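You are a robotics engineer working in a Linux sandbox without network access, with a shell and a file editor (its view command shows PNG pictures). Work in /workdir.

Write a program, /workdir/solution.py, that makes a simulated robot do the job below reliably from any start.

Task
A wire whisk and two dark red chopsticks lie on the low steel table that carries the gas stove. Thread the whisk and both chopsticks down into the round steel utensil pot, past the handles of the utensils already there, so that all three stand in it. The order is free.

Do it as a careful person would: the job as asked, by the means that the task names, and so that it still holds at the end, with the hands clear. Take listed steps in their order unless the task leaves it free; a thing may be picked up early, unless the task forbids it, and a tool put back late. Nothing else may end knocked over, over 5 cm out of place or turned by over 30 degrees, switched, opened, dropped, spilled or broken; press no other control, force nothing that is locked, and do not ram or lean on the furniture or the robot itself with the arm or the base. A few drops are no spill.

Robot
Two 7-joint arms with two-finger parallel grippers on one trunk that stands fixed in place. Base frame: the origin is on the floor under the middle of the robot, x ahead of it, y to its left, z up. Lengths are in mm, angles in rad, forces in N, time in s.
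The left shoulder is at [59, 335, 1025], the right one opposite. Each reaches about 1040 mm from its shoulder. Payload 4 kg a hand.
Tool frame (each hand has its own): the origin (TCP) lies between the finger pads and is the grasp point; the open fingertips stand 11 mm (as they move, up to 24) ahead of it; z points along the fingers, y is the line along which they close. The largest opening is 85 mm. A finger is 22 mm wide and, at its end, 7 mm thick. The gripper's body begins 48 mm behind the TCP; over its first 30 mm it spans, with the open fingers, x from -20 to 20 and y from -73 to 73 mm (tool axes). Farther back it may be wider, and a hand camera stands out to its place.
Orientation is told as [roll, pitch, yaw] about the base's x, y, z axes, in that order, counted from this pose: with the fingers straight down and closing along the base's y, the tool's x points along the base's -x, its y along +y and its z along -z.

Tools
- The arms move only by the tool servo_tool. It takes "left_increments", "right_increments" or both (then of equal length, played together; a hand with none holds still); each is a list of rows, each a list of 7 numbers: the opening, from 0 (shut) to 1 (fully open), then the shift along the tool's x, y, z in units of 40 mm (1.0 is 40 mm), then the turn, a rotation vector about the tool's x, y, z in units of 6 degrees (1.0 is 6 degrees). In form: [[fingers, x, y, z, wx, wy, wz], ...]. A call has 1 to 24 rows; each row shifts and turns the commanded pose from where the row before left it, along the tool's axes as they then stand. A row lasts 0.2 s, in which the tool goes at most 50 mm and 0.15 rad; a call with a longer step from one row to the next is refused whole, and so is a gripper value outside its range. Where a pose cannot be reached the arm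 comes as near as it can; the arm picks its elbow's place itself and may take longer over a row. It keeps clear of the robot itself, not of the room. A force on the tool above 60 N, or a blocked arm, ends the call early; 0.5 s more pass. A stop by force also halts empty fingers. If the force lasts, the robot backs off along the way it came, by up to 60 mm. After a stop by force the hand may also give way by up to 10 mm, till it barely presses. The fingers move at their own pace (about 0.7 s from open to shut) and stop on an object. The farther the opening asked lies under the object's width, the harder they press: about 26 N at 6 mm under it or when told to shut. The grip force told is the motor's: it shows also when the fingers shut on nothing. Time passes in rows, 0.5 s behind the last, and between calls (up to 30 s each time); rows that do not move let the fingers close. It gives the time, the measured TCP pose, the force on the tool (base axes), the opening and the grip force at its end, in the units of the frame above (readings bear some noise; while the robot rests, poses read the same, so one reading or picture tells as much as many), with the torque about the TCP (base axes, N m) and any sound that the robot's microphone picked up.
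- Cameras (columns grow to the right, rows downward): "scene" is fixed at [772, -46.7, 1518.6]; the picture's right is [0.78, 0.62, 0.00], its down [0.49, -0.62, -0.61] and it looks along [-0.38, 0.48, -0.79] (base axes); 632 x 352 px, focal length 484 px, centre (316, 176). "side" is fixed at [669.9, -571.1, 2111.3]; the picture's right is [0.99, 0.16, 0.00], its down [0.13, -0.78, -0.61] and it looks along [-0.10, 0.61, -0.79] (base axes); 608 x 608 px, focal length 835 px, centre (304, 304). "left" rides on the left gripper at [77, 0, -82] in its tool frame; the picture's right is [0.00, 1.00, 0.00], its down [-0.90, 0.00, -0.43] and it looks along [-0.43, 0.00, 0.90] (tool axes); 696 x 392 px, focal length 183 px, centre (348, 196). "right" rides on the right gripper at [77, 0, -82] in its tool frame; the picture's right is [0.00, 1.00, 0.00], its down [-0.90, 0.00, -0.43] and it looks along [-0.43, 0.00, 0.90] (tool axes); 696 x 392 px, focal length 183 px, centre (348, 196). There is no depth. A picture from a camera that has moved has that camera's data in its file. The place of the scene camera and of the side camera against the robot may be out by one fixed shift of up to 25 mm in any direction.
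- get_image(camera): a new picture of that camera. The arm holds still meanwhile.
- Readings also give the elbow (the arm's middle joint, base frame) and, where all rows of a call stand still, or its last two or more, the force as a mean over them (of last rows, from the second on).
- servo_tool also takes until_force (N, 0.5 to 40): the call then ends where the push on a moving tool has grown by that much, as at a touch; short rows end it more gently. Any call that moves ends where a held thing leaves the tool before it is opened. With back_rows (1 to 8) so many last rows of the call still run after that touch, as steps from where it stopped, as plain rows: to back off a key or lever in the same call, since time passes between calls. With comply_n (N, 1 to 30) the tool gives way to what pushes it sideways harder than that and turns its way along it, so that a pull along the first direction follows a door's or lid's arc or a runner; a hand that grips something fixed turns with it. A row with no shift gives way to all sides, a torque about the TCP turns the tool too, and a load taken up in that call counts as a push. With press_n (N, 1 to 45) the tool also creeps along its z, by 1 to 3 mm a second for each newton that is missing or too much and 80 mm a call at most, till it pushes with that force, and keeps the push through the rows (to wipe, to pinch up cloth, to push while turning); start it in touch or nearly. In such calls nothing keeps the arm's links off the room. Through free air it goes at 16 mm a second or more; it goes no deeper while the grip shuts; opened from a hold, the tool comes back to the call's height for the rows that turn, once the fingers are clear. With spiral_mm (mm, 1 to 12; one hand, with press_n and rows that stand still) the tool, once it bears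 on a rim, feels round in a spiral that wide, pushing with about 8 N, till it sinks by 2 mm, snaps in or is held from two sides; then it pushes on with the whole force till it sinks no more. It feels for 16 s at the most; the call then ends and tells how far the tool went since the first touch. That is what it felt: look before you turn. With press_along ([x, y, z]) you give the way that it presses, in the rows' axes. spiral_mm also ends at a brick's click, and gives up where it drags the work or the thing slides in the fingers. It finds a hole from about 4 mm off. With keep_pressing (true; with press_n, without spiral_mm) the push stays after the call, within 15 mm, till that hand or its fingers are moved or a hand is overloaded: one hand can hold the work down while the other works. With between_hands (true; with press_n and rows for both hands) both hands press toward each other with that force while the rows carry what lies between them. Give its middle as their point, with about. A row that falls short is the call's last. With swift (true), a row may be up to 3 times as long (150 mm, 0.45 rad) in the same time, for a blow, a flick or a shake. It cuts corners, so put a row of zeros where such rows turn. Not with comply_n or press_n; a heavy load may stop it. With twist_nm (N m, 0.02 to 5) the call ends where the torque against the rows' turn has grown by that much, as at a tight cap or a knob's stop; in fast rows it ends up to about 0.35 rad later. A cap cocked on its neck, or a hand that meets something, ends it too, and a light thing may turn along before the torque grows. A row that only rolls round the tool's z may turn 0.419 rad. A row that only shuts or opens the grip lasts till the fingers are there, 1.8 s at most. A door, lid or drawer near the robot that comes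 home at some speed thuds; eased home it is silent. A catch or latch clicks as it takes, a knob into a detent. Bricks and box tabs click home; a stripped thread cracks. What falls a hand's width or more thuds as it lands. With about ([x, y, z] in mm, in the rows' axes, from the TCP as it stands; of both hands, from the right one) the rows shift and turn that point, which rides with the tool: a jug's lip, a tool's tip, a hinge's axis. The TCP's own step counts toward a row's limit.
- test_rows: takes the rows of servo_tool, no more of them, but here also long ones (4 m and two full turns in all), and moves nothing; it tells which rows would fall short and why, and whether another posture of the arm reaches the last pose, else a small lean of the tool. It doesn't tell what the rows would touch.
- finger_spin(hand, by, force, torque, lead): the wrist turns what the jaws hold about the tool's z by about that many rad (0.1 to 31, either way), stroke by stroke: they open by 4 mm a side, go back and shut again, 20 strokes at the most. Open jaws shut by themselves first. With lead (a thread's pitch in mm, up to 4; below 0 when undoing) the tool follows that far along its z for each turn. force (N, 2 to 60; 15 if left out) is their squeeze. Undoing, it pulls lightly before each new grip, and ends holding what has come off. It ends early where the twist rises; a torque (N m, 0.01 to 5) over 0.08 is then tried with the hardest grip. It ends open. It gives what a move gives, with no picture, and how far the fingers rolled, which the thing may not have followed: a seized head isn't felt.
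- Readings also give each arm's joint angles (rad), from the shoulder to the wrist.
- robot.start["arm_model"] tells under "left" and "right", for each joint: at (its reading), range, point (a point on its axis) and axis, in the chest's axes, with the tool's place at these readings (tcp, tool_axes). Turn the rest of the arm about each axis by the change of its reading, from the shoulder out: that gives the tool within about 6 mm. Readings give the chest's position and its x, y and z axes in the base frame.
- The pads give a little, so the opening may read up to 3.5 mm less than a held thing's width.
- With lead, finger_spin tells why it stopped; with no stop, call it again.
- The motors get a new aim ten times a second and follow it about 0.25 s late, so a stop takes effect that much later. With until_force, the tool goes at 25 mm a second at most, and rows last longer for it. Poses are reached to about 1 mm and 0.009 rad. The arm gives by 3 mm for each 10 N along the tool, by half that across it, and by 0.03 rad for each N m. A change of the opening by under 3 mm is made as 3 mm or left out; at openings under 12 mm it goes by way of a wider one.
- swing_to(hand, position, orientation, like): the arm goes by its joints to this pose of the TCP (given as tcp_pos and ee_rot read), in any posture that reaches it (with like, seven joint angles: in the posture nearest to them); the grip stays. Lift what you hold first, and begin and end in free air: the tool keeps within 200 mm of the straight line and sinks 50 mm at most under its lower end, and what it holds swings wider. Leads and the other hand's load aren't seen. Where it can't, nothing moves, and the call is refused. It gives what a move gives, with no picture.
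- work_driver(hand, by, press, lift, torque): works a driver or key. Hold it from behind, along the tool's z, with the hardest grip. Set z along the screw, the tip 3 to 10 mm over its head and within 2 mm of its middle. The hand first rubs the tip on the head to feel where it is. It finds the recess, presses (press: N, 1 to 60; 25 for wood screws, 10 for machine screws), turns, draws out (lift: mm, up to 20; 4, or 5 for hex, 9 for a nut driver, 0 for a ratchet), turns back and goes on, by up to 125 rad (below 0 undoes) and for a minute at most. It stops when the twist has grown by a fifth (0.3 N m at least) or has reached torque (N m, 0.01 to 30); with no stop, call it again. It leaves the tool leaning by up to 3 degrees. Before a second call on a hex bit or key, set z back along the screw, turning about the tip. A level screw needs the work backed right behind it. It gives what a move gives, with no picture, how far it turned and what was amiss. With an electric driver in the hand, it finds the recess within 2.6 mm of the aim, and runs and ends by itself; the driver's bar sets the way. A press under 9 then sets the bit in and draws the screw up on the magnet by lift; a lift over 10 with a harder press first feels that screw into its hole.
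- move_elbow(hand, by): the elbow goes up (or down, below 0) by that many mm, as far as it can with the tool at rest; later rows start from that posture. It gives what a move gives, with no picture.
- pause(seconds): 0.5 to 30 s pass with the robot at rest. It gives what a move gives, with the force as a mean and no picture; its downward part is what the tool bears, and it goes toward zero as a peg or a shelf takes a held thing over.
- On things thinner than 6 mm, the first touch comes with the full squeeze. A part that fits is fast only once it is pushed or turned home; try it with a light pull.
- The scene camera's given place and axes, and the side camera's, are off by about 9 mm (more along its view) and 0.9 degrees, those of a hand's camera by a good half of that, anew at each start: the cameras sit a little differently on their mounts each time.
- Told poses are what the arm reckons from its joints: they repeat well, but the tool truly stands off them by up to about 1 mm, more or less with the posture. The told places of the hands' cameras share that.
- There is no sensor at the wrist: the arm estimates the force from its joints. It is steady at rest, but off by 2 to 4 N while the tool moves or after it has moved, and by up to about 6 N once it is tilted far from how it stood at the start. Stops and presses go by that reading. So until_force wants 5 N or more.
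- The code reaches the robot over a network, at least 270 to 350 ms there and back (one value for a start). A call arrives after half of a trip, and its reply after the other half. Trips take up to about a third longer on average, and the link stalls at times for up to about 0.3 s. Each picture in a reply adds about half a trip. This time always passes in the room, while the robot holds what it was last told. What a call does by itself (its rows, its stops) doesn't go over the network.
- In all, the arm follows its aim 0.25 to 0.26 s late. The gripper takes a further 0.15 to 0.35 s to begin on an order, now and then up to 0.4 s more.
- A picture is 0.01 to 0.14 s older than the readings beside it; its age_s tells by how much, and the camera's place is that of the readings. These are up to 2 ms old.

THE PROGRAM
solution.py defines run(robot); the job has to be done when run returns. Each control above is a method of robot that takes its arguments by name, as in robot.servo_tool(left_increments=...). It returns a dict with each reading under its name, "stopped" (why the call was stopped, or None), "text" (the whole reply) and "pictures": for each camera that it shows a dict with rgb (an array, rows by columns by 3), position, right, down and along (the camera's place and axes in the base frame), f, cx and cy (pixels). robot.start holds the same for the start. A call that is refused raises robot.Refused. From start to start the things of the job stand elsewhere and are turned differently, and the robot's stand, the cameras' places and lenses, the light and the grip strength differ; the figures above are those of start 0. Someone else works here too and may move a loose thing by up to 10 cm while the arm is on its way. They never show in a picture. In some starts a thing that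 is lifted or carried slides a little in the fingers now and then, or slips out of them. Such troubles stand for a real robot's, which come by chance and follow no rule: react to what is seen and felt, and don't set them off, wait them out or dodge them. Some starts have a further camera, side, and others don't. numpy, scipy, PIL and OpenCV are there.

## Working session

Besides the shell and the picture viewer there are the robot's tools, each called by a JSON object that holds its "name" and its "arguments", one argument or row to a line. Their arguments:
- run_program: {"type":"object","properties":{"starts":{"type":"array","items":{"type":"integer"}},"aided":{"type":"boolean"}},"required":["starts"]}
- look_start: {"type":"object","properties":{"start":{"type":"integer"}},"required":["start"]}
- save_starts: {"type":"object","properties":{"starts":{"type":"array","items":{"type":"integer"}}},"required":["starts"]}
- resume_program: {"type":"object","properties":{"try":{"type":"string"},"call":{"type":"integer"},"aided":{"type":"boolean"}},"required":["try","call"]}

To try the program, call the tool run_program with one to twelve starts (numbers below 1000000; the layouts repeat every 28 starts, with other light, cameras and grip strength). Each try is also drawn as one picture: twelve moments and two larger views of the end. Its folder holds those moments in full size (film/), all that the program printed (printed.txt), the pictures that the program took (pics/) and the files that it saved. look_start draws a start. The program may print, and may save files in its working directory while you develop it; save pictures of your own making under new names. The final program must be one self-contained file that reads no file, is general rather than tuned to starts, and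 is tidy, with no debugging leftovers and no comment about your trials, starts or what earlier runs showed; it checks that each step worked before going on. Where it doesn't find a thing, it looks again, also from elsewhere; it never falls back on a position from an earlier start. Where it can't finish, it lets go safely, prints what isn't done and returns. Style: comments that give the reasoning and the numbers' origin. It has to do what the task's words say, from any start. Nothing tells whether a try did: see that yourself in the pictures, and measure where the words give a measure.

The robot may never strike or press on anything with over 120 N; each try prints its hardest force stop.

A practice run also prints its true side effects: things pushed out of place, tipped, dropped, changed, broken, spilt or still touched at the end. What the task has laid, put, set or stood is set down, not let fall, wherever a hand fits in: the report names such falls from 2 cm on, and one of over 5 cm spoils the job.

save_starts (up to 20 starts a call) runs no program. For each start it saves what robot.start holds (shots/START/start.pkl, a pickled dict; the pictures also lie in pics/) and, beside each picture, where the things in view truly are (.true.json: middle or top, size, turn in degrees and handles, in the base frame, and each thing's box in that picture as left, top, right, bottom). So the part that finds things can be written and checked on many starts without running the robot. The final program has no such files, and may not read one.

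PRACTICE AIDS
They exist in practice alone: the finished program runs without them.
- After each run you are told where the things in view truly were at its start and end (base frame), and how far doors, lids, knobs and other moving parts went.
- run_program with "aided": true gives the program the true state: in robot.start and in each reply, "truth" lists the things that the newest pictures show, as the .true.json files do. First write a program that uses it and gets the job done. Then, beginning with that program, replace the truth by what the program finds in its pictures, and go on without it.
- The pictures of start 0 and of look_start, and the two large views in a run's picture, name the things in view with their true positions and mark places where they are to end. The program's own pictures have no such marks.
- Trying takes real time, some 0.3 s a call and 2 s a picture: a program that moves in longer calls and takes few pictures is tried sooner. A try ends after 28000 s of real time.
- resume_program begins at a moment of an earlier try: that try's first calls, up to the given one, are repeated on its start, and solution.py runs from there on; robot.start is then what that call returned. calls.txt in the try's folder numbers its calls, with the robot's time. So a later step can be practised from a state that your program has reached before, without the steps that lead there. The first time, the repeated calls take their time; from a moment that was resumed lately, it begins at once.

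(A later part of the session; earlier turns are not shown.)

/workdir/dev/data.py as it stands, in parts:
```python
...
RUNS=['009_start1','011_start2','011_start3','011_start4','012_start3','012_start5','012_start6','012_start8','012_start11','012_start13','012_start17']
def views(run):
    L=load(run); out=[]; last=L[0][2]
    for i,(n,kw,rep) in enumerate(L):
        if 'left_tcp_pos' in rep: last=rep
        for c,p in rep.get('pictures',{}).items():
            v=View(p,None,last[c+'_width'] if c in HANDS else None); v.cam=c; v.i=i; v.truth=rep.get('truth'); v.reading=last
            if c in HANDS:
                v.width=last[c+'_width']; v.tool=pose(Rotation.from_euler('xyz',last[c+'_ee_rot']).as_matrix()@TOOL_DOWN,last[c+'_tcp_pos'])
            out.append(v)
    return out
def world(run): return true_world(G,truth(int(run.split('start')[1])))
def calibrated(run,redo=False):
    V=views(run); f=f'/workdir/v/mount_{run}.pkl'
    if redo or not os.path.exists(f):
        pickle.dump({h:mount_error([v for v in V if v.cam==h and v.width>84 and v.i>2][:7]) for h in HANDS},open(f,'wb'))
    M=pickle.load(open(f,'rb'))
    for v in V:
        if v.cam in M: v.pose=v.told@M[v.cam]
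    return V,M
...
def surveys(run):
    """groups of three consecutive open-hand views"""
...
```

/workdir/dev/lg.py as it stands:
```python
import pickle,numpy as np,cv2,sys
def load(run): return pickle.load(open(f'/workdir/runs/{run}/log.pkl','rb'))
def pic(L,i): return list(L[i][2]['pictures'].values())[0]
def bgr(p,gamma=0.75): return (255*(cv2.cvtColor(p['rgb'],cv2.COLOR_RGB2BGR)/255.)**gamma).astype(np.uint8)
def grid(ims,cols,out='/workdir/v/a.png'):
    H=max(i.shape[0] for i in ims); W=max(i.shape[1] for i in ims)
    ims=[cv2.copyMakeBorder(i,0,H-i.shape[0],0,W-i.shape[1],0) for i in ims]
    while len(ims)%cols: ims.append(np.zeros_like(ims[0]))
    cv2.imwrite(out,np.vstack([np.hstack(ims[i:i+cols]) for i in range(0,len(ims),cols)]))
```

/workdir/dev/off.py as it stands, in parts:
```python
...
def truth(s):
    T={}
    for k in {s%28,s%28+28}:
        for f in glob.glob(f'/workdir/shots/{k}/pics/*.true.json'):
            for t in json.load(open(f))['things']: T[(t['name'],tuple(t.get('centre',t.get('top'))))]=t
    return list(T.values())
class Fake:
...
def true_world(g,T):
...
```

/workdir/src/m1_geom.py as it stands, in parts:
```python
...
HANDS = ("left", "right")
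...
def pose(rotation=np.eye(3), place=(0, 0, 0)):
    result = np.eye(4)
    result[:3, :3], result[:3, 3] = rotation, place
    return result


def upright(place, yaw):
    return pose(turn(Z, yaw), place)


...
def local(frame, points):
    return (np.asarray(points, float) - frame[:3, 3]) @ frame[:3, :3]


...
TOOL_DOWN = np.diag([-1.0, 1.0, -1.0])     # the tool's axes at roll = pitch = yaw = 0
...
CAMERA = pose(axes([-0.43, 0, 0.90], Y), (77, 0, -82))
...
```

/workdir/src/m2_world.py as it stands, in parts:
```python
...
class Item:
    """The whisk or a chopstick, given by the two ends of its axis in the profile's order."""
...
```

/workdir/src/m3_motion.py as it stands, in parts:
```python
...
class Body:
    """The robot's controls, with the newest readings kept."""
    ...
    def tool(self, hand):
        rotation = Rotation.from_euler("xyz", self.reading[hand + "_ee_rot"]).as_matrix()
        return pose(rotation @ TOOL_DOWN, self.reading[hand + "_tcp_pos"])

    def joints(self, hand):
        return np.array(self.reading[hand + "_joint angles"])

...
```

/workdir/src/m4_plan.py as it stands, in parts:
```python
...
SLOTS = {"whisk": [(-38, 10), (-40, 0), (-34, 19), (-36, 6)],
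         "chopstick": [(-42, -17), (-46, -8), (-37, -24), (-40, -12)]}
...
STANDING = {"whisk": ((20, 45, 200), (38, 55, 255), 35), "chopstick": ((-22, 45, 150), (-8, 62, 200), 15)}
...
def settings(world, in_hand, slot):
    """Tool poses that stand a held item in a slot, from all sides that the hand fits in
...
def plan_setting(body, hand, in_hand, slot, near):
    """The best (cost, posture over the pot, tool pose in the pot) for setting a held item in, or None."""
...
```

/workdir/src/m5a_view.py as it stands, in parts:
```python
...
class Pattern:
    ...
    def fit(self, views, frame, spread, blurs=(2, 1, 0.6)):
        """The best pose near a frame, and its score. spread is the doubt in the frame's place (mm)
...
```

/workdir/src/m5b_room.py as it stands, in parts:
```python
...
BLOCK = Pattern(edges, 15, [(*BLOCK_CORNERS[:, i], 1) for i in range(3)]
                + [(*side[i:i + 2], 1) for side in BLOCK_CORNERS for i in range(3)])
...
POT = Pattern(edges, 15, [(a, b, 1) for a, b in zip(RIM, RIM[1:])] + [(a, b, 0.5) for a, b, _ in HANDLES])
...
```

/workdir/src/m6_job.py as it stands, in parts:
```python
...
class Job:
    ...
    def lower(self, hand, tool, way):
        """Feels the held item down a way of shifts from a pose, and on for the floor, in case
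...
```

View /workdir/start0/pics/000_side.png

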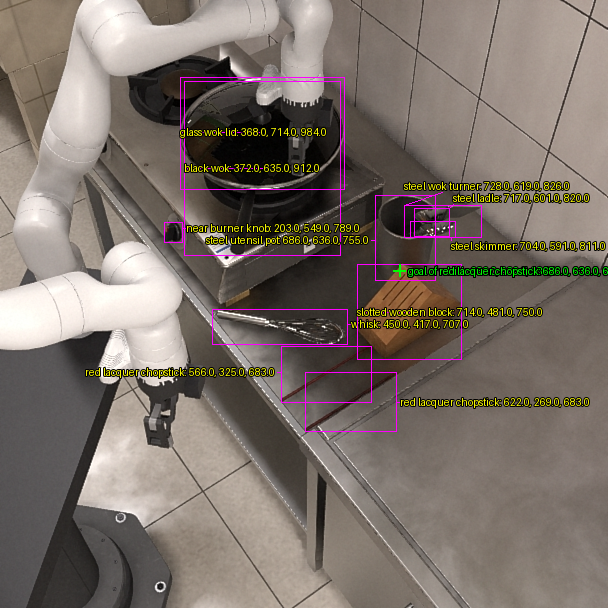

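```bash
cd /workdir/dev; cat > slip.py <<'E'
from lg import *
import sys
L=load(sys.argv[1])
for i in range(int(sys.argv[2]),int(sys.argv[3])):
    if i>=len(L): break
    n,kw,rep=L[i]
    if n=='get_image':
        print(i,n,kw,[(t['name'][:8],t['centre'],t.get('yaw')) for t in rep.get('truth',[]) if 'chop' in t['name'] or 'whisk' in t['name']]); continue
    h=kw.get('hand') or ('left' if 'left_increments' in kw else 'right')
    rows=kw.get(h+'_increments')
    print(i,n[:5],h,'t',rep['t'],rep[h+'_tcp_pos'],'F',rep[h+'_force'],'w',rep[h+'_width'],'gf',rep[h+'_gripper_force'],len(rows) if rows else '',np.round(rows[0],2).tolist() if rows else '',(rep.get('stopped') or '')[:50], [s for s in rep['text'].split('\n') if 'sound' in s.lower() or 'heard' in s.lower()])
E
python slip.py 013_start0 137 146; python slip.py 013_start0 166 177; python slip.py 013_start1 126 146; cat grips.py
```

```text
137 swing left t 324.2 [459.5, 218.8, 776.0] F [-0.6, -0.4, -1.3] w 20.5 gf 0.1    []
138 get_image {'camera': 'left'} [('whisk', [660.0, 658.0, 818.0], 77.0), ('red lacq', [622.0, 269.0, 683.0], 45.0), ('red lacq', [566.0, 325.0, 683.0], 45.0)]
139 servo left t 325.8 [459.6, 218.8, 776.0] F [-0.8, -2.0, 0.7] w 20.5 gf 0.0 1 [0.24, -0.0, 0.0, 0.0, -0.01, 0.03, 0.01]  []
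140 servo left t 330.0 [496.2, 255.9, 712.3] F [0.6, -2.4, 0.0] w 20.5 gf 0.0 6 [0.24, -0.0, -0.0, 0.34, 0.0, -0.01, 0.0]  []
141 servo left t 332.4 [501.2, 260.3, 705.6] F [1.9, -0.2, 0.9] w 20.5 gf 0.1 8 [0.24, 0.0, 0.0, 0.05, 0.0, 0.0, -0.0] stopped in row 8 (left hand): the force on the too []
142 servo left t 333.5 [501.3, 260.3, 706.7] F [1.4, -1.2, 0.6] w 20.5 gf 0.1 1 [0.24, 0.01, -0.0, -0.02, 0.0, 0.0, 0.0]  []
143 servo left t 335.8 [501.2, 260.3, 706.7] F [1.3, -0.9, 0.5] w 6.0 gf 24.9 5 [0.0, 0.0, 0.0, 0.0, 0.0, 0.0, 0.0]  []
144 servo left t 337.5 [474.3, 233.0, 752.0] F [1.2, -0.9, -0.1] w 0.0 gf 19.0 7 [0.0, 0.0, -0.0, -0.32, 0.0, 0.0, 0.0] stopped in row 5 (left hand): the held thing left  []
145 servo left t 340.3 [474.3, 232.9, 752.0] F [1.1, -0.7, -0.1] w 85.2 gf 0.1 5 [1.0, 0.0, 0.0, 0.0, 0.0, 0.0, 0.0]  []
166 swing left t 392.7 [442.2, 240.5, 775.4] F [-0.2, -0.8, 0.6] w 20.5 gf 0.0    []
167 get_image {'camera': 'left'} [('whisk', [660.0, 658.0, 818.0], 77.0), ('red lacq', [622.0, 269.0, 683.0], 45.0), ('red lacq', [553.0, 345.0, 683.0], 43.0)]
168 servo left t 394.4 [441.4, 239.2, 776.4] F [0.0, -2.4, 0.2] w 20.5 gf 0.0 1 [0.24, -0.0, 0.01, -0.02, 0.03, 0.01, 0.02]  []
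169 servo left t 398.5 [480.9, 276.6, 713.1] F [1.2, -1.3, 0.5] w 20.5 gf 0.1 6 [0.24, 0.0, 0.0, 0.35, -0.01, 0.0, -0.01]  []
170 servo left t 400.9 [485.2, 280.0, 705.7] F [0.8, -3.4, 1.1] w 20.5 gf 0.0 8 [0.24, -0.0, 0.0, 0.05, 0.0, 0.0, 0.0] stopped in row 7 (left hand): the force on the too []
171 servo left t 402.0 [485.2, 279.9, 706.5] F [1.7, -2.1, 2.0] w 20.5 gf 0.1 1 [0.24, 0.01, 0.0, -0.02, 0.0, 0.0, 0.0]  []
172 servo left t 404.4 [485.4, 280.1, 706.7] F [-0.4, -0.3, 1.5] w 6.0 gf 24.6 5 [0.0, 0.0, 0.0, 0.0, 0.0, 0.0, 0.0]  []
173 servo left t 406.7 [442.0, 240.1, 776.6] F [-1.2, -2.2, -0.7] w 6.0 gf 0.0 7 [0.0, -0.0, 0.0, -0.33, 0.0, 0.0, 0.0]  []
174 get_image {'camera': 'left'} [('whisk', [660.0, 658.0, 818.0], 77.0), ('red lacq', [622.0, 269.0, 683.0], 45.0), ('red lacq', [498.0, 292.0, 690.0], 43.0)]
175 swing left t 408.7 [442.3, 240.4, 776.2] F [-0.7, -1.5, -0.4] w 0.0 gf 18.8   stopped (left hand): the held thing left the tool; []
126 swing right t 301.7 [515.9, -117.0, 792.9] F [0.3, -1.2, -0.5] w 20.2 gf 0.1    []
127 get_image {'camera': 'right'} [('whisk', [935.0, 46.0, 818.0], 35.0), ('red lacq', [706.0, -199.0, 683.0], 0.0), ('red lacq', [630.0, -120.0, 683.0], 0.0)]
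128 servo right t 303.3 [515.3, -118.0, 791.8] F [0.0, -1.5, 0.0] w 20.2 gf 0.0 1 [0.24, -0.01, 0.04, 0.01, 0.04, -0.02, -0.06]  []
129 servo right t 307.4 [543.7, -119.2, 715.5] F [-0.1, -1.2, 0.7] w 20.2 gf 0.0 6 [0.24, 0.0, 0.0, 0.34, -0.0, 0.01, 0.0]  []
130 servo right t 309.6 [547.5, -118.4, 706.5] F [-1.0, -1.8, 0.8] w 20.5 gf 0.4 8 [0.24, -0.0, -0.0, 0.05, -0.0, -0.0, 0.0] stopped in row 7 (right hand): the force on the to []
131 servo right t 310.8 [547.3, -118.3, 707.4] F [-0.2, -1.4, -0.5] w 20.2 gf 0.2 1 [0.24, 0.01, -0.0, -0.02, 0.0, 0.0, 0.0]  []
132 servo right t 313.3 [547.2, -118.1, 707.0] F [-0.3, -1.9, 0.1] w 6.1 gf 19.3 5 [0.0, 0.0, 0.0, 0.0, 0.0, 0.0, 0.0]  []
133 servo right t 315.5 [515.5, -118.1, 793.0] F [0.1, -1.8, -1.8] w 6.1 gf 19.5 7 [0.0, 0.0, 0.0, -0.33, 0.0, 0.0, 0.0]  []
134 get_image {'camera': 'right'} [('whisk', [935.0, 46.0, 818.0], 35.0), ('red lacq', [706.0, -199.0, 683.0], 0.0), ('red lacq', [599.0, -119.0, 770.0], 0.0)]
135 swing right t 320.2 [640.5, 2.8, 900.4] F [-0.9, -3.6, -0.8] w 6.1 gf 20.1    []
136 servo right t 323.5 [721.5, 68.5, 1036.3] F [-2.8, -4.8, -1.1] w 6.1 gf 19.5 10 [0.0, 0.19, -0.42, -0.04, 0.28, 0.15, 0.57]  []
137 servo right t 327.9 [801.9, 90.2, 1061.4] F [-1.9, -4.9, 0.1] w 6.1 gf 19.7 15 [0.0, -0.02, -0.21, 0.13, 0.18, 0.04, 0.52]  []
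138 servo right t 332.3 [908.4, 42.5, 1055.5] F [-1.5, -4.5, -0.4] w 6.1 gf 19.3 16 [0.0, -0.24, 0.13, 0.33, -0.0, -0.43, 0.18]  []
139 get_image {'camera': 'right'} [('whisk', [936.0, 45.0, 818.0], 34.0), ('red lacq', [706.0, -199.0, 683.0], 0.0), ('red lacq', [921.0, 33.0, 971.0], -132.0)]
140 servo right t 333.9 [909.8, 41.3, 1055.4] F [-1.9, -4.3, -0.2] w 6.1 gf 19.6 1 [0.0, 0.01, -0.05, 0.02, 0.03, -0.01, -0.04]  []
141 servo right t 336.9 [908.5, 40.7, 1004.3] F [-1.5, -4.8, 1.3] w 6.1 gf 19.4 11 [0.0, 0.1, 0.01, 0.05, -0.0, 0.0, 0.0]  []
142 servo right t 338.3 [899.4, 38.1, 993.3] F [-1.3, -5.6, 0.3] w 6.1 gf 19.9 3 [0.0, 0.12, 0.0, -0.02, -0.0, 0.01, 0.01]  []
143 servo right t 343.9 [890.8, 20.5, 877.7] F [-0.6, -4.6, 0.5] w 6.1 gf 19.9 24 [0.0, 0.11, -0.0, 0.04, -0.0, -0.0, -0.0]  []
144 servo right t 345.4 [891.3, 21.0, 877.3] F [-0.4, -4.0, 0.3] w 6.1 gf 19.6 5 [0.0, 0.11, -0.0, 0.04, -0.0, -0.0, -0.0] stopped in row 3 (right hand): the force on the to []
145 get_image {'camera': 'right'} [('whisk', [936.0, 45.0, 818.0], 34.0), ('red lacq', [706.0, -199.0, 683.0], 0.0), ('red lacq', [903.0, 11.0, 793.0], -131.0)]
from data import *
def toolof(r,h): return pose(Rotation.from_euler('xyz',r[h+'_ee_rot']).as_matrix()@TOOL_DOWN,r[h+'_tcp_pos'])
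for run in sys.argv[1:]:
    L=load(run)
    for i,(n,kw,r) in enumerate(L):
        for h in HANDS:
            rows=kw.get(h+'_increments')
            if rows and rows[0]==[0.0]*7 and 3<r[h+'_width']<9 and r[h+'_tcp_pos'][2]<740:
                T=toolof(r,h); c=apply(T,pad_corners(6)*[1,.3,1])[:,2]-680
                p=[x[2] for x in L[:i] if h+'_width' in x[2]]
                nxt=[x[2] for x in L[i+1:] if h+'_width' in x[2]][0]
                print(run,i,h,'pitch %.0f'%np.degrees(np.arcsin(-T[2,0])),'corner %.1f'%c.min(),'touch %.1f'%(apply(toolof(p[-2],h),pad_corners(20))[:,2].min()-680),'Ft',np.round(p[-2][h+'_force']),'F',np.round(r[h+'_force']),'w',r[h+'_width'],'grip',r[h+'_gripper_force'],'then w',nxt[h+'_width'],(nxt['stopped'] or '')[:40])
```

```bash
cd /workdir/dev; cat > t1.py <<'E'
from data import *
ims=[]
for run,idx in (('013_start0',[116,120]),('013_start1',[104,108,145,149,213,217])):
    L=load(run)
    got=[i for i,(n,kw,r) in enumerate(L) if n=='get_image']
    for i in idx:
        j=min(got,key=lambda g:abs(g-i))
        im=bgr(pic(L,j)); cv2.putText(im,'%s %d'%(run,j),(5,15),0,.5,(0,0,255)); ims.append(im)
grid(ims,2)
E
python t1.py
```

```text
(no output)
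```

View /workdir/v/a.png

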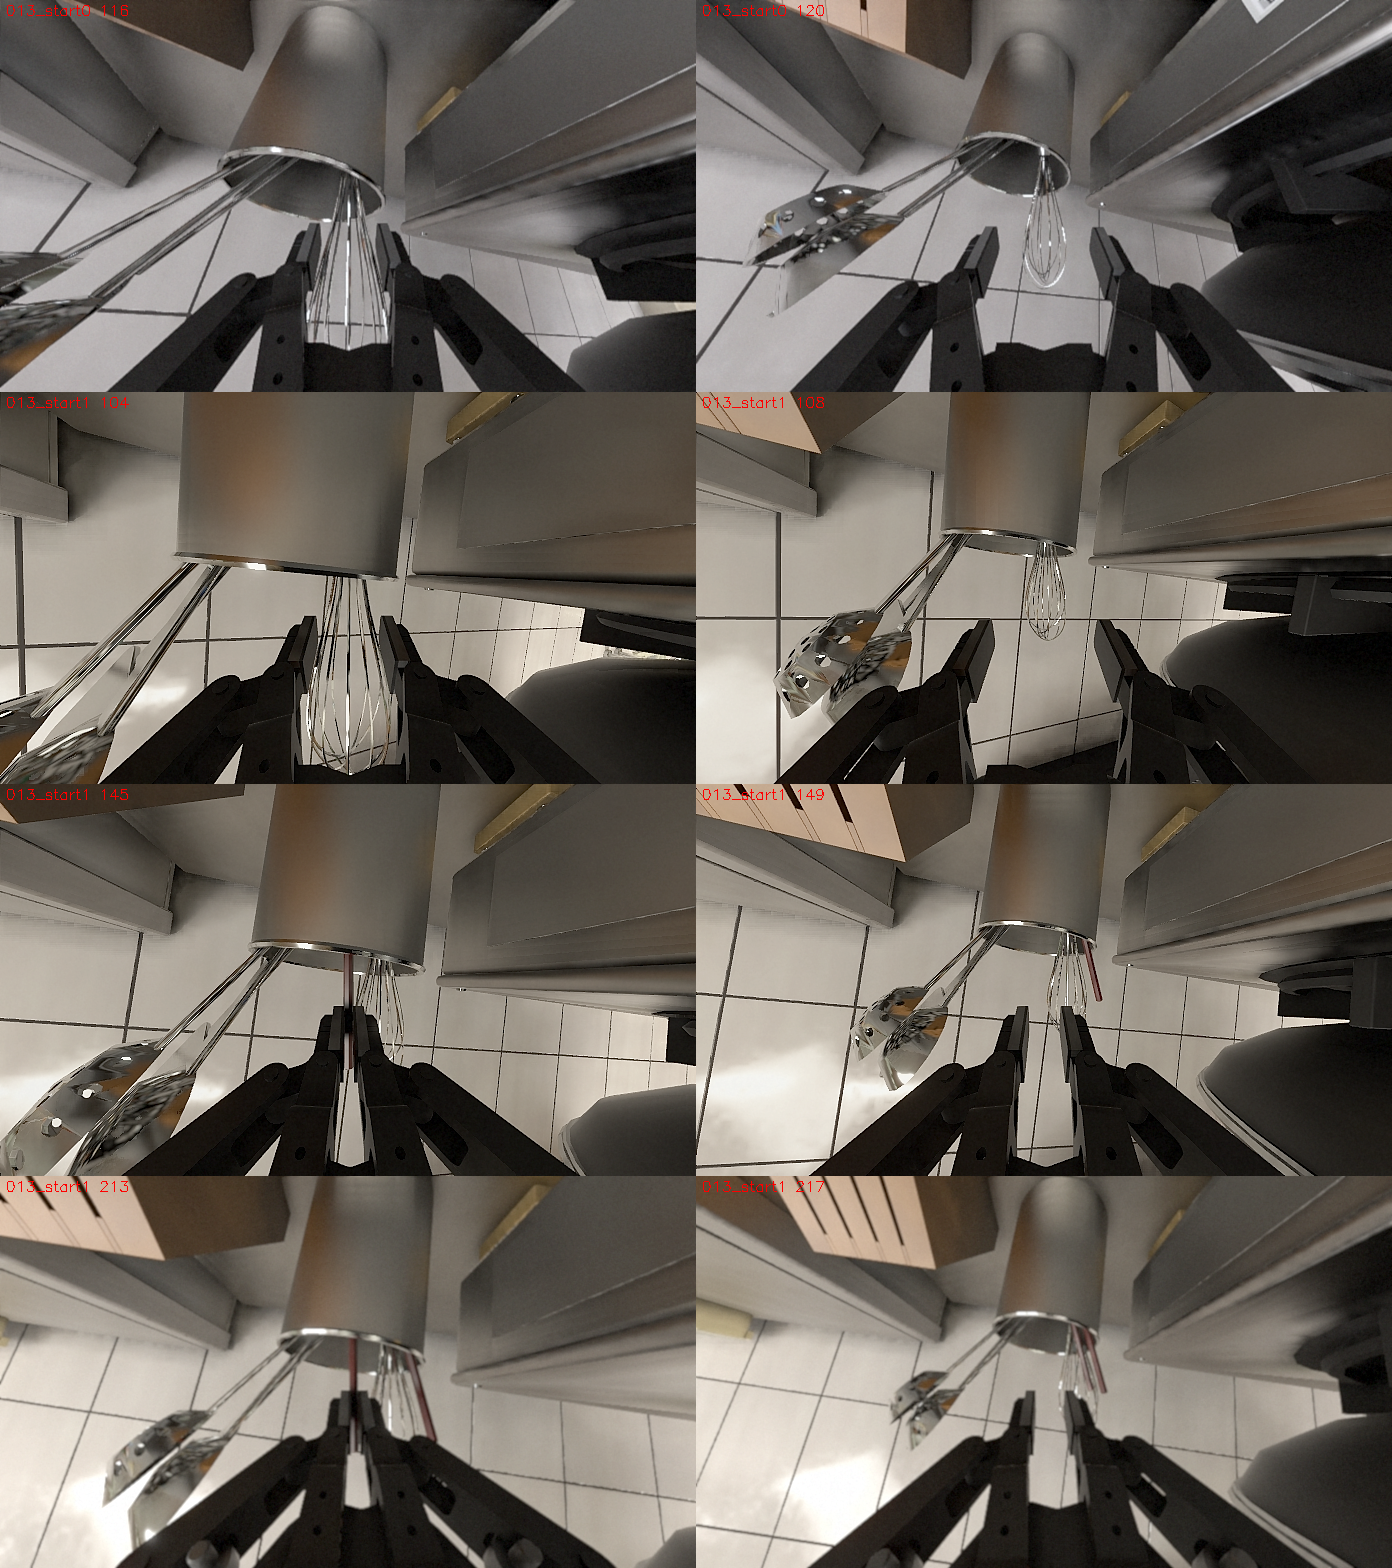

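```bash
cd /workdir/dev; cat > t2.py <<'E'
from data import *
ims=[]
for s in (0,4,8,12,16,20):
    st=pickle.load(open(f'/workdir/shots/{s}/start.pkl','rb'))
    print(s,list(st['pictures']))
    for c in ('scene',):
        im=bgr(st['pictures'][c]); cv2.putText(im,'%s %s'%(s,c),(5,15),0,.5,(0,0,255)); ims.append(im)
grid(ims,2)
E
python t2.py; ls ../runs/013_start0/film | head -30; cat off.py
```

```text
0 ['scene', 'right', 'left', 'side']
4 ['scene', 'right', 'left', 'side']
8 ['scene', 'right', 'left', 'side']
12 ['scene', 'right', 'left', 'side']
16 ['scene', 'right', 'left', 'side']
20 ['scene', 'right', 'left', 'side']
00_0s.png
01_27s.png
02_45s.png
03_71s.png
04_89s.png
05_116s.png
06_139s.png
07_187s.png
08_223s.png
09_278s.png
10_330s.png
11_409s.png
import sys,pickle,json,glob,time
import numpy as np
def load_src(mods):
    g={}
    exec(compile(''.join(open('/workdir/src/'+m).read() for m in mods),'sol','exec'),g); return g
def truth(s):
    T={}
    for k in {s%28,s%28+28}:
        for f in glob.glob(f'/workdir/shots/{k}/pics/*.true.json'):
            for t in json.load(open(f))['things']: T[(t['name'],tuple(t.get('centre',t.get('top'))))]=t
    return list(T.values())
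class Fake:
    def __init__(s,n): s.start=pickle.load(open(f'/workdir/shots/{n}/start.pkl','rb'))
def true_world(g,T):
    wok=[t for t in T if t['name']=='black wok'][0]; lid=[t for t in T if t['name']=='glass wok lid']
    yaw=round((wok['yaw']+132)/15)*15
    bay=g['upright']([0,0,680],yaw); bay[:2,3]=np.array(wok['centre'][:2])-bay[:2,:2]@[212,486]
    bay[:2,3]=bay[:2,:2]@(np.round(bay[:2,:2].T@bay[:2,3]/50)*50)
    W=g['World'](bay); W.block=bay@g['upright']([345,135,0],0); W.pot=bay@g['upright']([435,265,0],0); W.doubt=0
    for t in T:
        k={'whisk':'whisk','red lacquer chopstick':'chopstick'}.get(t['name'])
        if k: W.lying.append(g['Item'].lying(k,np.array(t['centre']),np.radians(t['yaw']+(0 if k=='whisk' else 180)),680))
    return W
```

View /workdir/runs/013_start0/film.png

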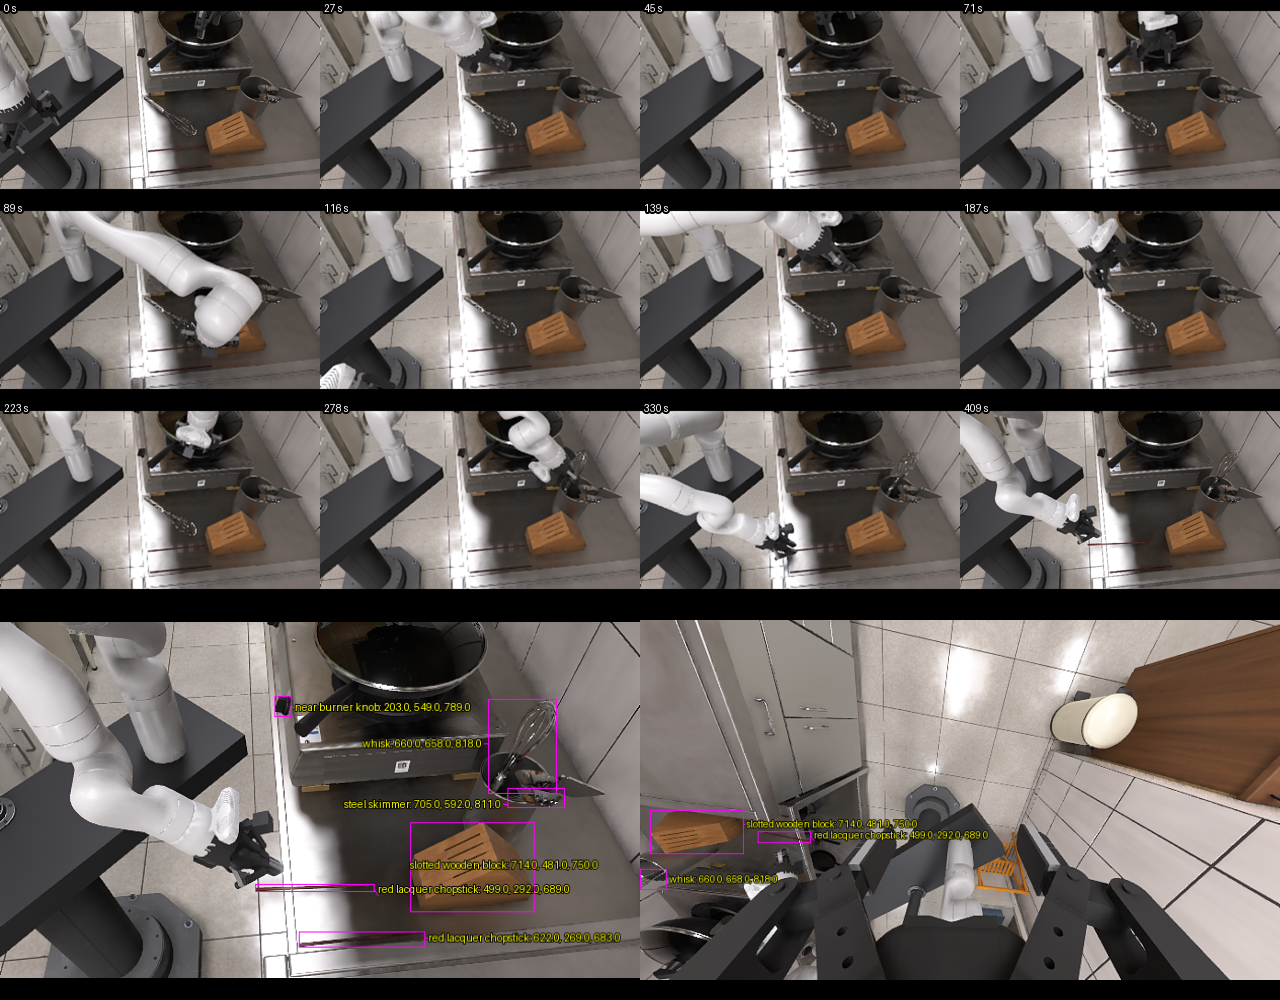

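```bash
cd /workdir/dev; cat > t3.py <<'E'
from data import *
L=load('013_start0'); r=L[-1][2]; W=world('013_start0')
T=pose(Rotation.from_euler('xyz',r['right_ee_rot']).as_matrix()@TOOL_DOWN,r['right_tcp_pos']); C=T@CAMERA
f=L[0][2]['pictures']['right']['f']
for u,v in ((1055,745),(1040,780),(1020,830),(1075,745),(1140,700),(1135,668),(857,700),(933,805)):
    p=np.array([(u-640)*696/640-348,(v-620)*696/640-196,f]); d=C[:3,:3]@p; P=C[:3,3]-d*C[2,3]/d[2]
    print((u,v),local(W.bay,P).round())
print('tool',local(W.bay,T[:3,3]).round())
for s in range(28):
    W=true_world(G,truth(s)); print(s,local(W.bay,[0,0,0]).round()[:2],-round(np.degrees(np.arctan2(W.bay[1,0],W.bay[0,0]))),'shoulders',local(W.bay,[[59,335,1025],[59,-335,1025]]).round()[:,:2].tolist())
E
python t3.py
```

```text
(1055, 745) [-1325.  -384.  -680.]
(1040, 780) [-1318.  -111.  -680.]
(1020, 830) [-1319.   380.  -680.]
(1075, 745) [-1469.  -410.  -680.]
(1140, 700) [-1757.  -748.  -680.]
(1135, 668) [-1620.  -895.  -680.]
(857, 700) [  70. -425. -680.]
(933, 805) [-501.  260. -680.]
tool [-625. -355.  515.]
0 [-500.  300.] -45 shoulders [[-221.0, 495.0], [-695.0, 21.0]]
1 [-500.  250.] 0 shoulders [[-441.0, 585.0], [-441.0, -85.0]]
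2 [-500.  300.] 0 shoulders [[-441.0, 635.0], [-441.0, -35.0]]
3 [-550.  250.] 0 shoulders [[-491.0, 585.0], [-491.0, -85.0]]
4 [-500.  200.] 0 shoulders [[-441.0, 535.0], [-441.0, -135.0]]
5 [-500.  150.] 0 shoulders [[-441.0, 485.0], [-441.0, -185.0]]
6 [-500.  300.] 0 shoulders [[-441.0, 635.0], [-441.0, -35.0]]
7 [-550.  200.] 0 shoulders [[-491.0, 535.0], [-491.0, -135.0]]
8 [-500.  200.] 0 shoulders [[-441.0, 535.0], [-441.0, -135.0]]
9 [-500.  250.] 0 shoulders [[-441.0, 585.0], [-441.0, -85.0]]
10 [-500.  250.] 0 shoulders [[-441.0, 585.0], [-441.0, -85.0]]
11 [-500.  150.] 0 shoulders [[-441.0, 485.0], [-441.0, -185.0]]
12 [-500.  250.] 0 shoulders [[-441.0, 585.0], [-441.0, -85.0]]
13 [-500.  300.] 0 shoulders [[-441.0, 635.0], [-441.0, -35.0]]
14 [-500.  250.] 0 shoulders [[-441.0, 585.0], [-441.0, -85.0]]
15 [-500.  300.] 0 shoulders [[-441.0, 635.0], [-441.0, -35.0]]
16 [-500.  300.] 0 shoulders [[-441.0, 635.0], [-441.0, -35.0]]
17 [-550.  250.] 45 shoulders [[-745.0, 529.0], [-271.0, 55.0]]
18 [-500.  300.] 0 shoulders [[-441.0, 635.0], [-441.0, -35.0]]
19 [-500.  200.] 0 shoulders [[-441.0, 535.0], [-441.0, -135.0]]
20 [-550.  200.] 0 shoulders [[-491.0, 535.0], [-491.0, -135.0]]
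21 [-500.  300.] 0 shoulders [[-441.0, 635.0], [-441.0, -35.0]]
22 [-500.  300.] 0 shoulders [[-441.0, 635.0], [-441.0, -35.0]]
23 [-500.  250.] 0 shoulders [[-441.0, 585.0], [-441.0, -85.0]]
24 [-500.   50.] 0 shoulders [[-441.0, 385.0], [-441.0, -285.0]]
25 [-500.  200.] 0 shoulders [[-441.0, 535.0], [-441.0, -135.0]]
26 [-500.  250.] 0 shoulders [[-441.0, 585.0], [-441.0, -85.0]]
27 [-500.  250.] 0 shoulders [[-441.0, 585.0], [-441.0, -85.0]]
```

```bash
cd /workdir/dev; cat > t4.py <<'E'
from data import *
for run in RUNS[:8]+['013_start0','013_start1']:
    W=world(run)
    out=[]
    for g in surveys(run):
        s=''
        for P,F in ((POT,W.pot),(BLOCK,W.block)):
            good=P.fit(g,F,(2,2,0,0,0,1),(1,0.6))
            bad=max(P.fit(g,F@upright([d*np.cos(a),d*np.sin(a),0],0),(2,2,0,0,0,1),(1,0.6))[1] for d in (25,60) for a in (0,1.5,3.1,4.7))
            s+=' %.2f/%.2f(%.1f)'%(good[1],bad,np.linalg.norm(good[0][:3,3]-F[:3,3]))
        out.append(s)
    print(run,' |'.join(out))
    V,M=calibrated(run); s=''
    for v in V:
        if v.cam in HANDS and 3<v.width<55 and np.linalg.norm(local(W.pot,v.tool[:3,3])-[-30,20,210])<60:
            good=POT.fit([v],W.pot,(2,2,0,0,0,1),(1,0.6))
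            bad=max(POT.fit([v],W.pot@upright([d*np.cos(a),d*np.sin(a),0],0),(2,2,0,0,0,1),(1,0.6))[1] for d in (25,60) for a in (0,1.5,3.1,4.7))
            s+=' %.2f/%.2f'%(good[1],bad)
    print('    at pot',s)
E
python t4.py
```

```text
009_start1  0.54/0.23(0.5) 0.53/0.21(1.3) | 0.56/0.21(4.3) 0.48/0.24(3.5) | 0.56/0.20(4.3) 0.48/0.25(3.4) | 0.48/0.31(4.3) 0.52/0.24(1.1) | 0.53/0.21(5.4) 0.48/0.23(3.3) | 0.53/0.21(5.4) 0.48/0.24(3.2) | 0.52/0.20(5.2) 0.48/0.23(3.3)
    at pot  0.43/0.47 0.38/0.24
011_start2  0.55/0.14(1.2) 0.55/0.21(0.6) | 0.55/0.18(1.2) 0.48/0.25(1.2) | 0.48/0.16(1.6) 0.48/0.25(1.1) | 0.47/0.18(1.9) 0.46/0.25(1.1) | 0.45/0.20(1.6) 0.48/0.25(1.3)
    at pot  0.11/0.05 0.38/0.20 0.27/0.17
011_start3  0.57/0.20(0.8) 0.57/0.24(0.7) | 0.54/0.19(3.5) 0.46/0.26(1.9) | 0.52/0.16(2.9) 0.46/0.28(2.4) | 0.49/0.16(2.1) 0.45/0.28(2.2)
    at pot  0.10/0.08 0.27/0.26
011_start4  0.60/0.23(2.5) 0.49/0.19(1.6) | 0.52/0.19(4.5) 0.46/0.21(0.5) | 0.53/0.20(3.3) 0.49/0.20(1.7) | 0.49/0.19(3.1) 0.49/0.19(1.5) | 0.48/0.20(3.5) 0.49/0.20(1.7)
    at pot  0.35/0.18 0.44/0.22 0.26/0.18
012_start3  0.57/0.23(0.9) 0.57/0.24(0.9) | 0.54/0.20(4.6) 0.46/0.27(2.9) | 0.53/0.24(3.9) 0.45/0.27(2.6) | 0.43/0.17(3.4) 0.46/0.27(2.8) | 0.47/0.20(1.4) 0.51/0.22(1.0) | 0.46/0.18(4.6) 0.47/0.27(2.8) | 0.45/0.19(1.3) 0.51/0.23(0.9)
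    at pot  0.09/0.06 0.34/0.20 0.36/0.20
012_start5  0.57/0.17(1.3) 0.46/0.27(1.6) | 0.58/0.22(3.2) 0.46/0.19(2.5) | 0.50/0.18(3.7) 0.45/0.20(2.5) | 0.47/0.38(3.4) 0.46/0.20(2.4) | 0.47/0.20(2.1) 0.47/0.27(1.8) | 0.46/0.21(4.2) 0.46/0.19(2.7)
    at pot  0.16/0.06 0.34/0.14 0.24/0.18
012_start6  0.56/0.16(2.3) 0.55/0.21(1.8) | 0.55/0.20(2.8) 0.44/0.24(2.0) | 0.53/0.19(2.5) 0.43/0.21(2.6) | 0.55/0.19(2.7) 0.44/0.21(2.1) | 0.50/0.17(3.0) 0.43/0.21(2.4) | 0.48/0.18(3.1) 0.44/0.23(2.1) | 0.47/0.18(2.5) 0.43/0.21(2.2) | 0.47/0.20(3.0) 0.43/0.23(2.5) | 0.49/0.16(3.2) 0.44/0.21(2.1)
    at pot  0.07/0.07 0.41/0.13 0.21/0.08
012_start8  0.58/0.16(1.0) 0.48/0.18(0.9) | 0.51/0.22(2.7) 0.45/0.22(2.1) | 0.51/0.22(2.3) 0.44/0.22(2.0) | 0.57/0.18(0.4) 0.47/0.18(1.0) | 0.50/0.18(0.9) 0.48/0.18(1.1) | 0.46/0.18(0.7) 0.48/0.18(1.1) | 0.44/0.17(0.9) 0.44/0.23(2.0) | 0.46/0.19(1.0) 0.47/0.18(1.1)
    at pot  0.35/0.24 0.34/0.20 0.34/0.19
013_start0  0.59/0.19(1.8) 0.46/0.25(1.5) | 0.55/0.21(3.1) 0.41/0.19(1.3) | 0.52/0.21(2.3) 0.45/0.24(1.5) | 0.53/0.20(2.0) 0.44/0.23(1.4)
    at pot  0.34/0.19
013_start1  0.57/0.18(2.8) 0.43/0.24(2.2) | 0.55/0.21(1.1) 0.42/0.17(1.2) | 0.47/0.18(3.7) 0.44/0.22(2.9) | 0.47/0.20(2.4) 0.45/0.23(2.6) | 0.47/0.19(3.0) 0.44/0.24(2.5) | 0.46/0.18(1.6) 0.42/0.18(1.2)
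    at pot  0.47/0.56 0.25/0.21 0.36/0.17
```

```bash
cd /workdir/dev; cat > t5.py <<'E'
from data import *
for s in (0,1,3,17,24):
    W=true_world(G,truth(s)); W.lying=[]; W.standing=[STANDING['whisk']]
    b=Body(Fake(s)); b.world=W
    for kind in ('chopstick','whisk'):
      W.standing=[STANDING['whisk']] if kind=='chopstick' else []
      for hand in HANDS:
        o=''
        for p in (-20,-10,0,10,20,30,40,50,60,70,80,90):
            d=np.array([np.cos(np.radians(p)),0,np.sin(np.radians(p))]); g=np.array([-8,0,20.]) if kind=='chopstick' else np.array([0,0,8.])
            L=220 if kind=='chopstick' else 289
            it=Item(kind,g+d*200,g-d*(L-200))
            n=len(settings(W,it,SLOTS[kind][0])[0]); pl=plan_setting(b,hand,it,SLOTS[kind][0],b.joints(hand))
            o+=' %d:%d/%s'%(p,n,'%.1f'%pl[0] if pl else '-')
        print(s,kind[:2],hand[0],o)
E
python t5.py
```

```text
0 ch l  -20:2/4.4 -10:2/2.4 0:2/1.5 10:2/1.4 20:3/1.2 30:3/0.9 40:4/0.3 50:4/2.0 60:0/- 70:0/- 80:0/- 90:0/-
0 ch r  -20:2/- -10:2/- 0:2/- 10:2/- 20:3/- 30:3/- 40:4/- 50:4/- 60:0/- 70:0/- 80:0/- 90:0/-
0 wh l  -20:2/2.7 -10:3/-0.5 0:3/-1.0 10:3/-1.2 20:4/-1.5 30:5/-1.6 40:5/-1.6 50:6/1.2 60:0/- 70:0/- 80:0/- 90:0/-
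0 wh r  -20:2/- -10:3/- 0:3/- 10:3/- 20:4/- 30:5/- 40:5/- 50:6/- 60:0/- 70:0/- 80:0/- 90:0/-
1 ch l  -20:2/4.8 -10:2/3.5 0:2/2.1 10:2/2.2 20:3/2.0 30:3/2.5 40:4/5.1 50:4/- 60:0/- 70:0/- 80:0/- 90:0/-
1 ch r  -20:2/5.1 -10:2/3.5 0:2/2.7 10:2/1.9 20:3/2.1 30:3/3.5 40:4/- 50:4/- 60:0/- 70:0/- 80:0/- 90:0/-
1 wh l  -20:2/3.1 -10:3/0.8 0:3/-0.1 10:3/0.1 20:4/0.9 30:5/2.0 40:5/- 50:6/- 60:0/- 70:0/- 80:0/- 90:0/-
1 wh r  -20:2/3.4 -10:3/0.6 0:3/-0.2 10:3/-0.4 20:4/0.3 30:5/- 40:5/- 50:6/- 60:0/- 70:0/- 80:0/- 90:0/-
3 ch l  -20:2/6.3 -10:2/4.4 0:2/3.4 10:2/2.8 20:3/3.1 30:3/5.2 40:4/- 50:4/- 60:0/- 70:0/- 80:0/- 90:0/-
3 ch r  -20:2/5.5 -10:2/4.0 0:2/2.7 10:2/2.5 20:3/4.6 30:3/- 40:4/- 50:4/- 60:0/- 70:0/- 80:0/- 90:0/-
3 wh l  -20:2/5.5 -10:3/2.3 0:3/- 10:3/- 20:4/4.9 30:5/- 40:5/- 50:6/- 60:0/- 70:0/- 80:0/- 90:0/-
3 wh r  -20:2/5.2 -10:3/1.3 0:3/0.6 10:3/2.0 20:4/- 30:5/- 40:5/- 50:6/- 60:0/- 70:0/- 80:0/- 90:0/-
17 ch l  -20:2/- -10:2/- 0:2/- 10:2/- 20:3/- 30:3/- 40:4/- 50:4/- 60:0/- 70:0/- 80:0/- 90:0/-
17 ch r  -20:2/5.7 -10:2/3.2 0:2/2.2 10:2/1.9 20:3/1.4 30:3/0.9 40:4/0.4 50:4/2.6 60:0/- 70:0/- 80:0/- 90:0/-
17 wh l  -20:2/- -10:3/- 0:3/- 10:3/- 20:4/- 30:5/- 40:5/- 50:6/- 60:0/- 70:0/- 80:0/- 90:0/-
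17 wh r  -20:2/3.5 -10:3/0.2 0:3/-0.5 10:3/-0.9 20:4/-1.4 30:5/-1.6 40:5/-1.6 50:6/0.4 60:0/- 70:0/- 80:0/- 90:0/-
24 ch l  -20:2/4.8 -10:2/2.7 0:2/1.8 10:2/1.7 20:3/1.5 30:3/1.3 40:4/2.1 50:4/- 60:0/- 70:0/- 80:0/- 90:0/-
24 ch r  -20:2/- -10:2/6.4 0:2/- 10:2/- 20:3/- 30:3/- 40:4/- 50:4/- 60:0/- 70:0/- 80:0/- 90:0/-
24 wh l  -20:2/3.0 -10:3/-0.1 0:3/-0.7 10:3/-0.9 20:4/-1.1 30:5/-1.0 40:5/1.1 50:6/- 60:0/- 70:0/- 80:0/- 90:0/-
24 wh r  -20:2/- -10:3/- 0:3/- 10:3/- 20:4/- 30:5/- 40:5/- 50:6/- 60:0/- 70:0/- 80:0/- 90:0/-
```

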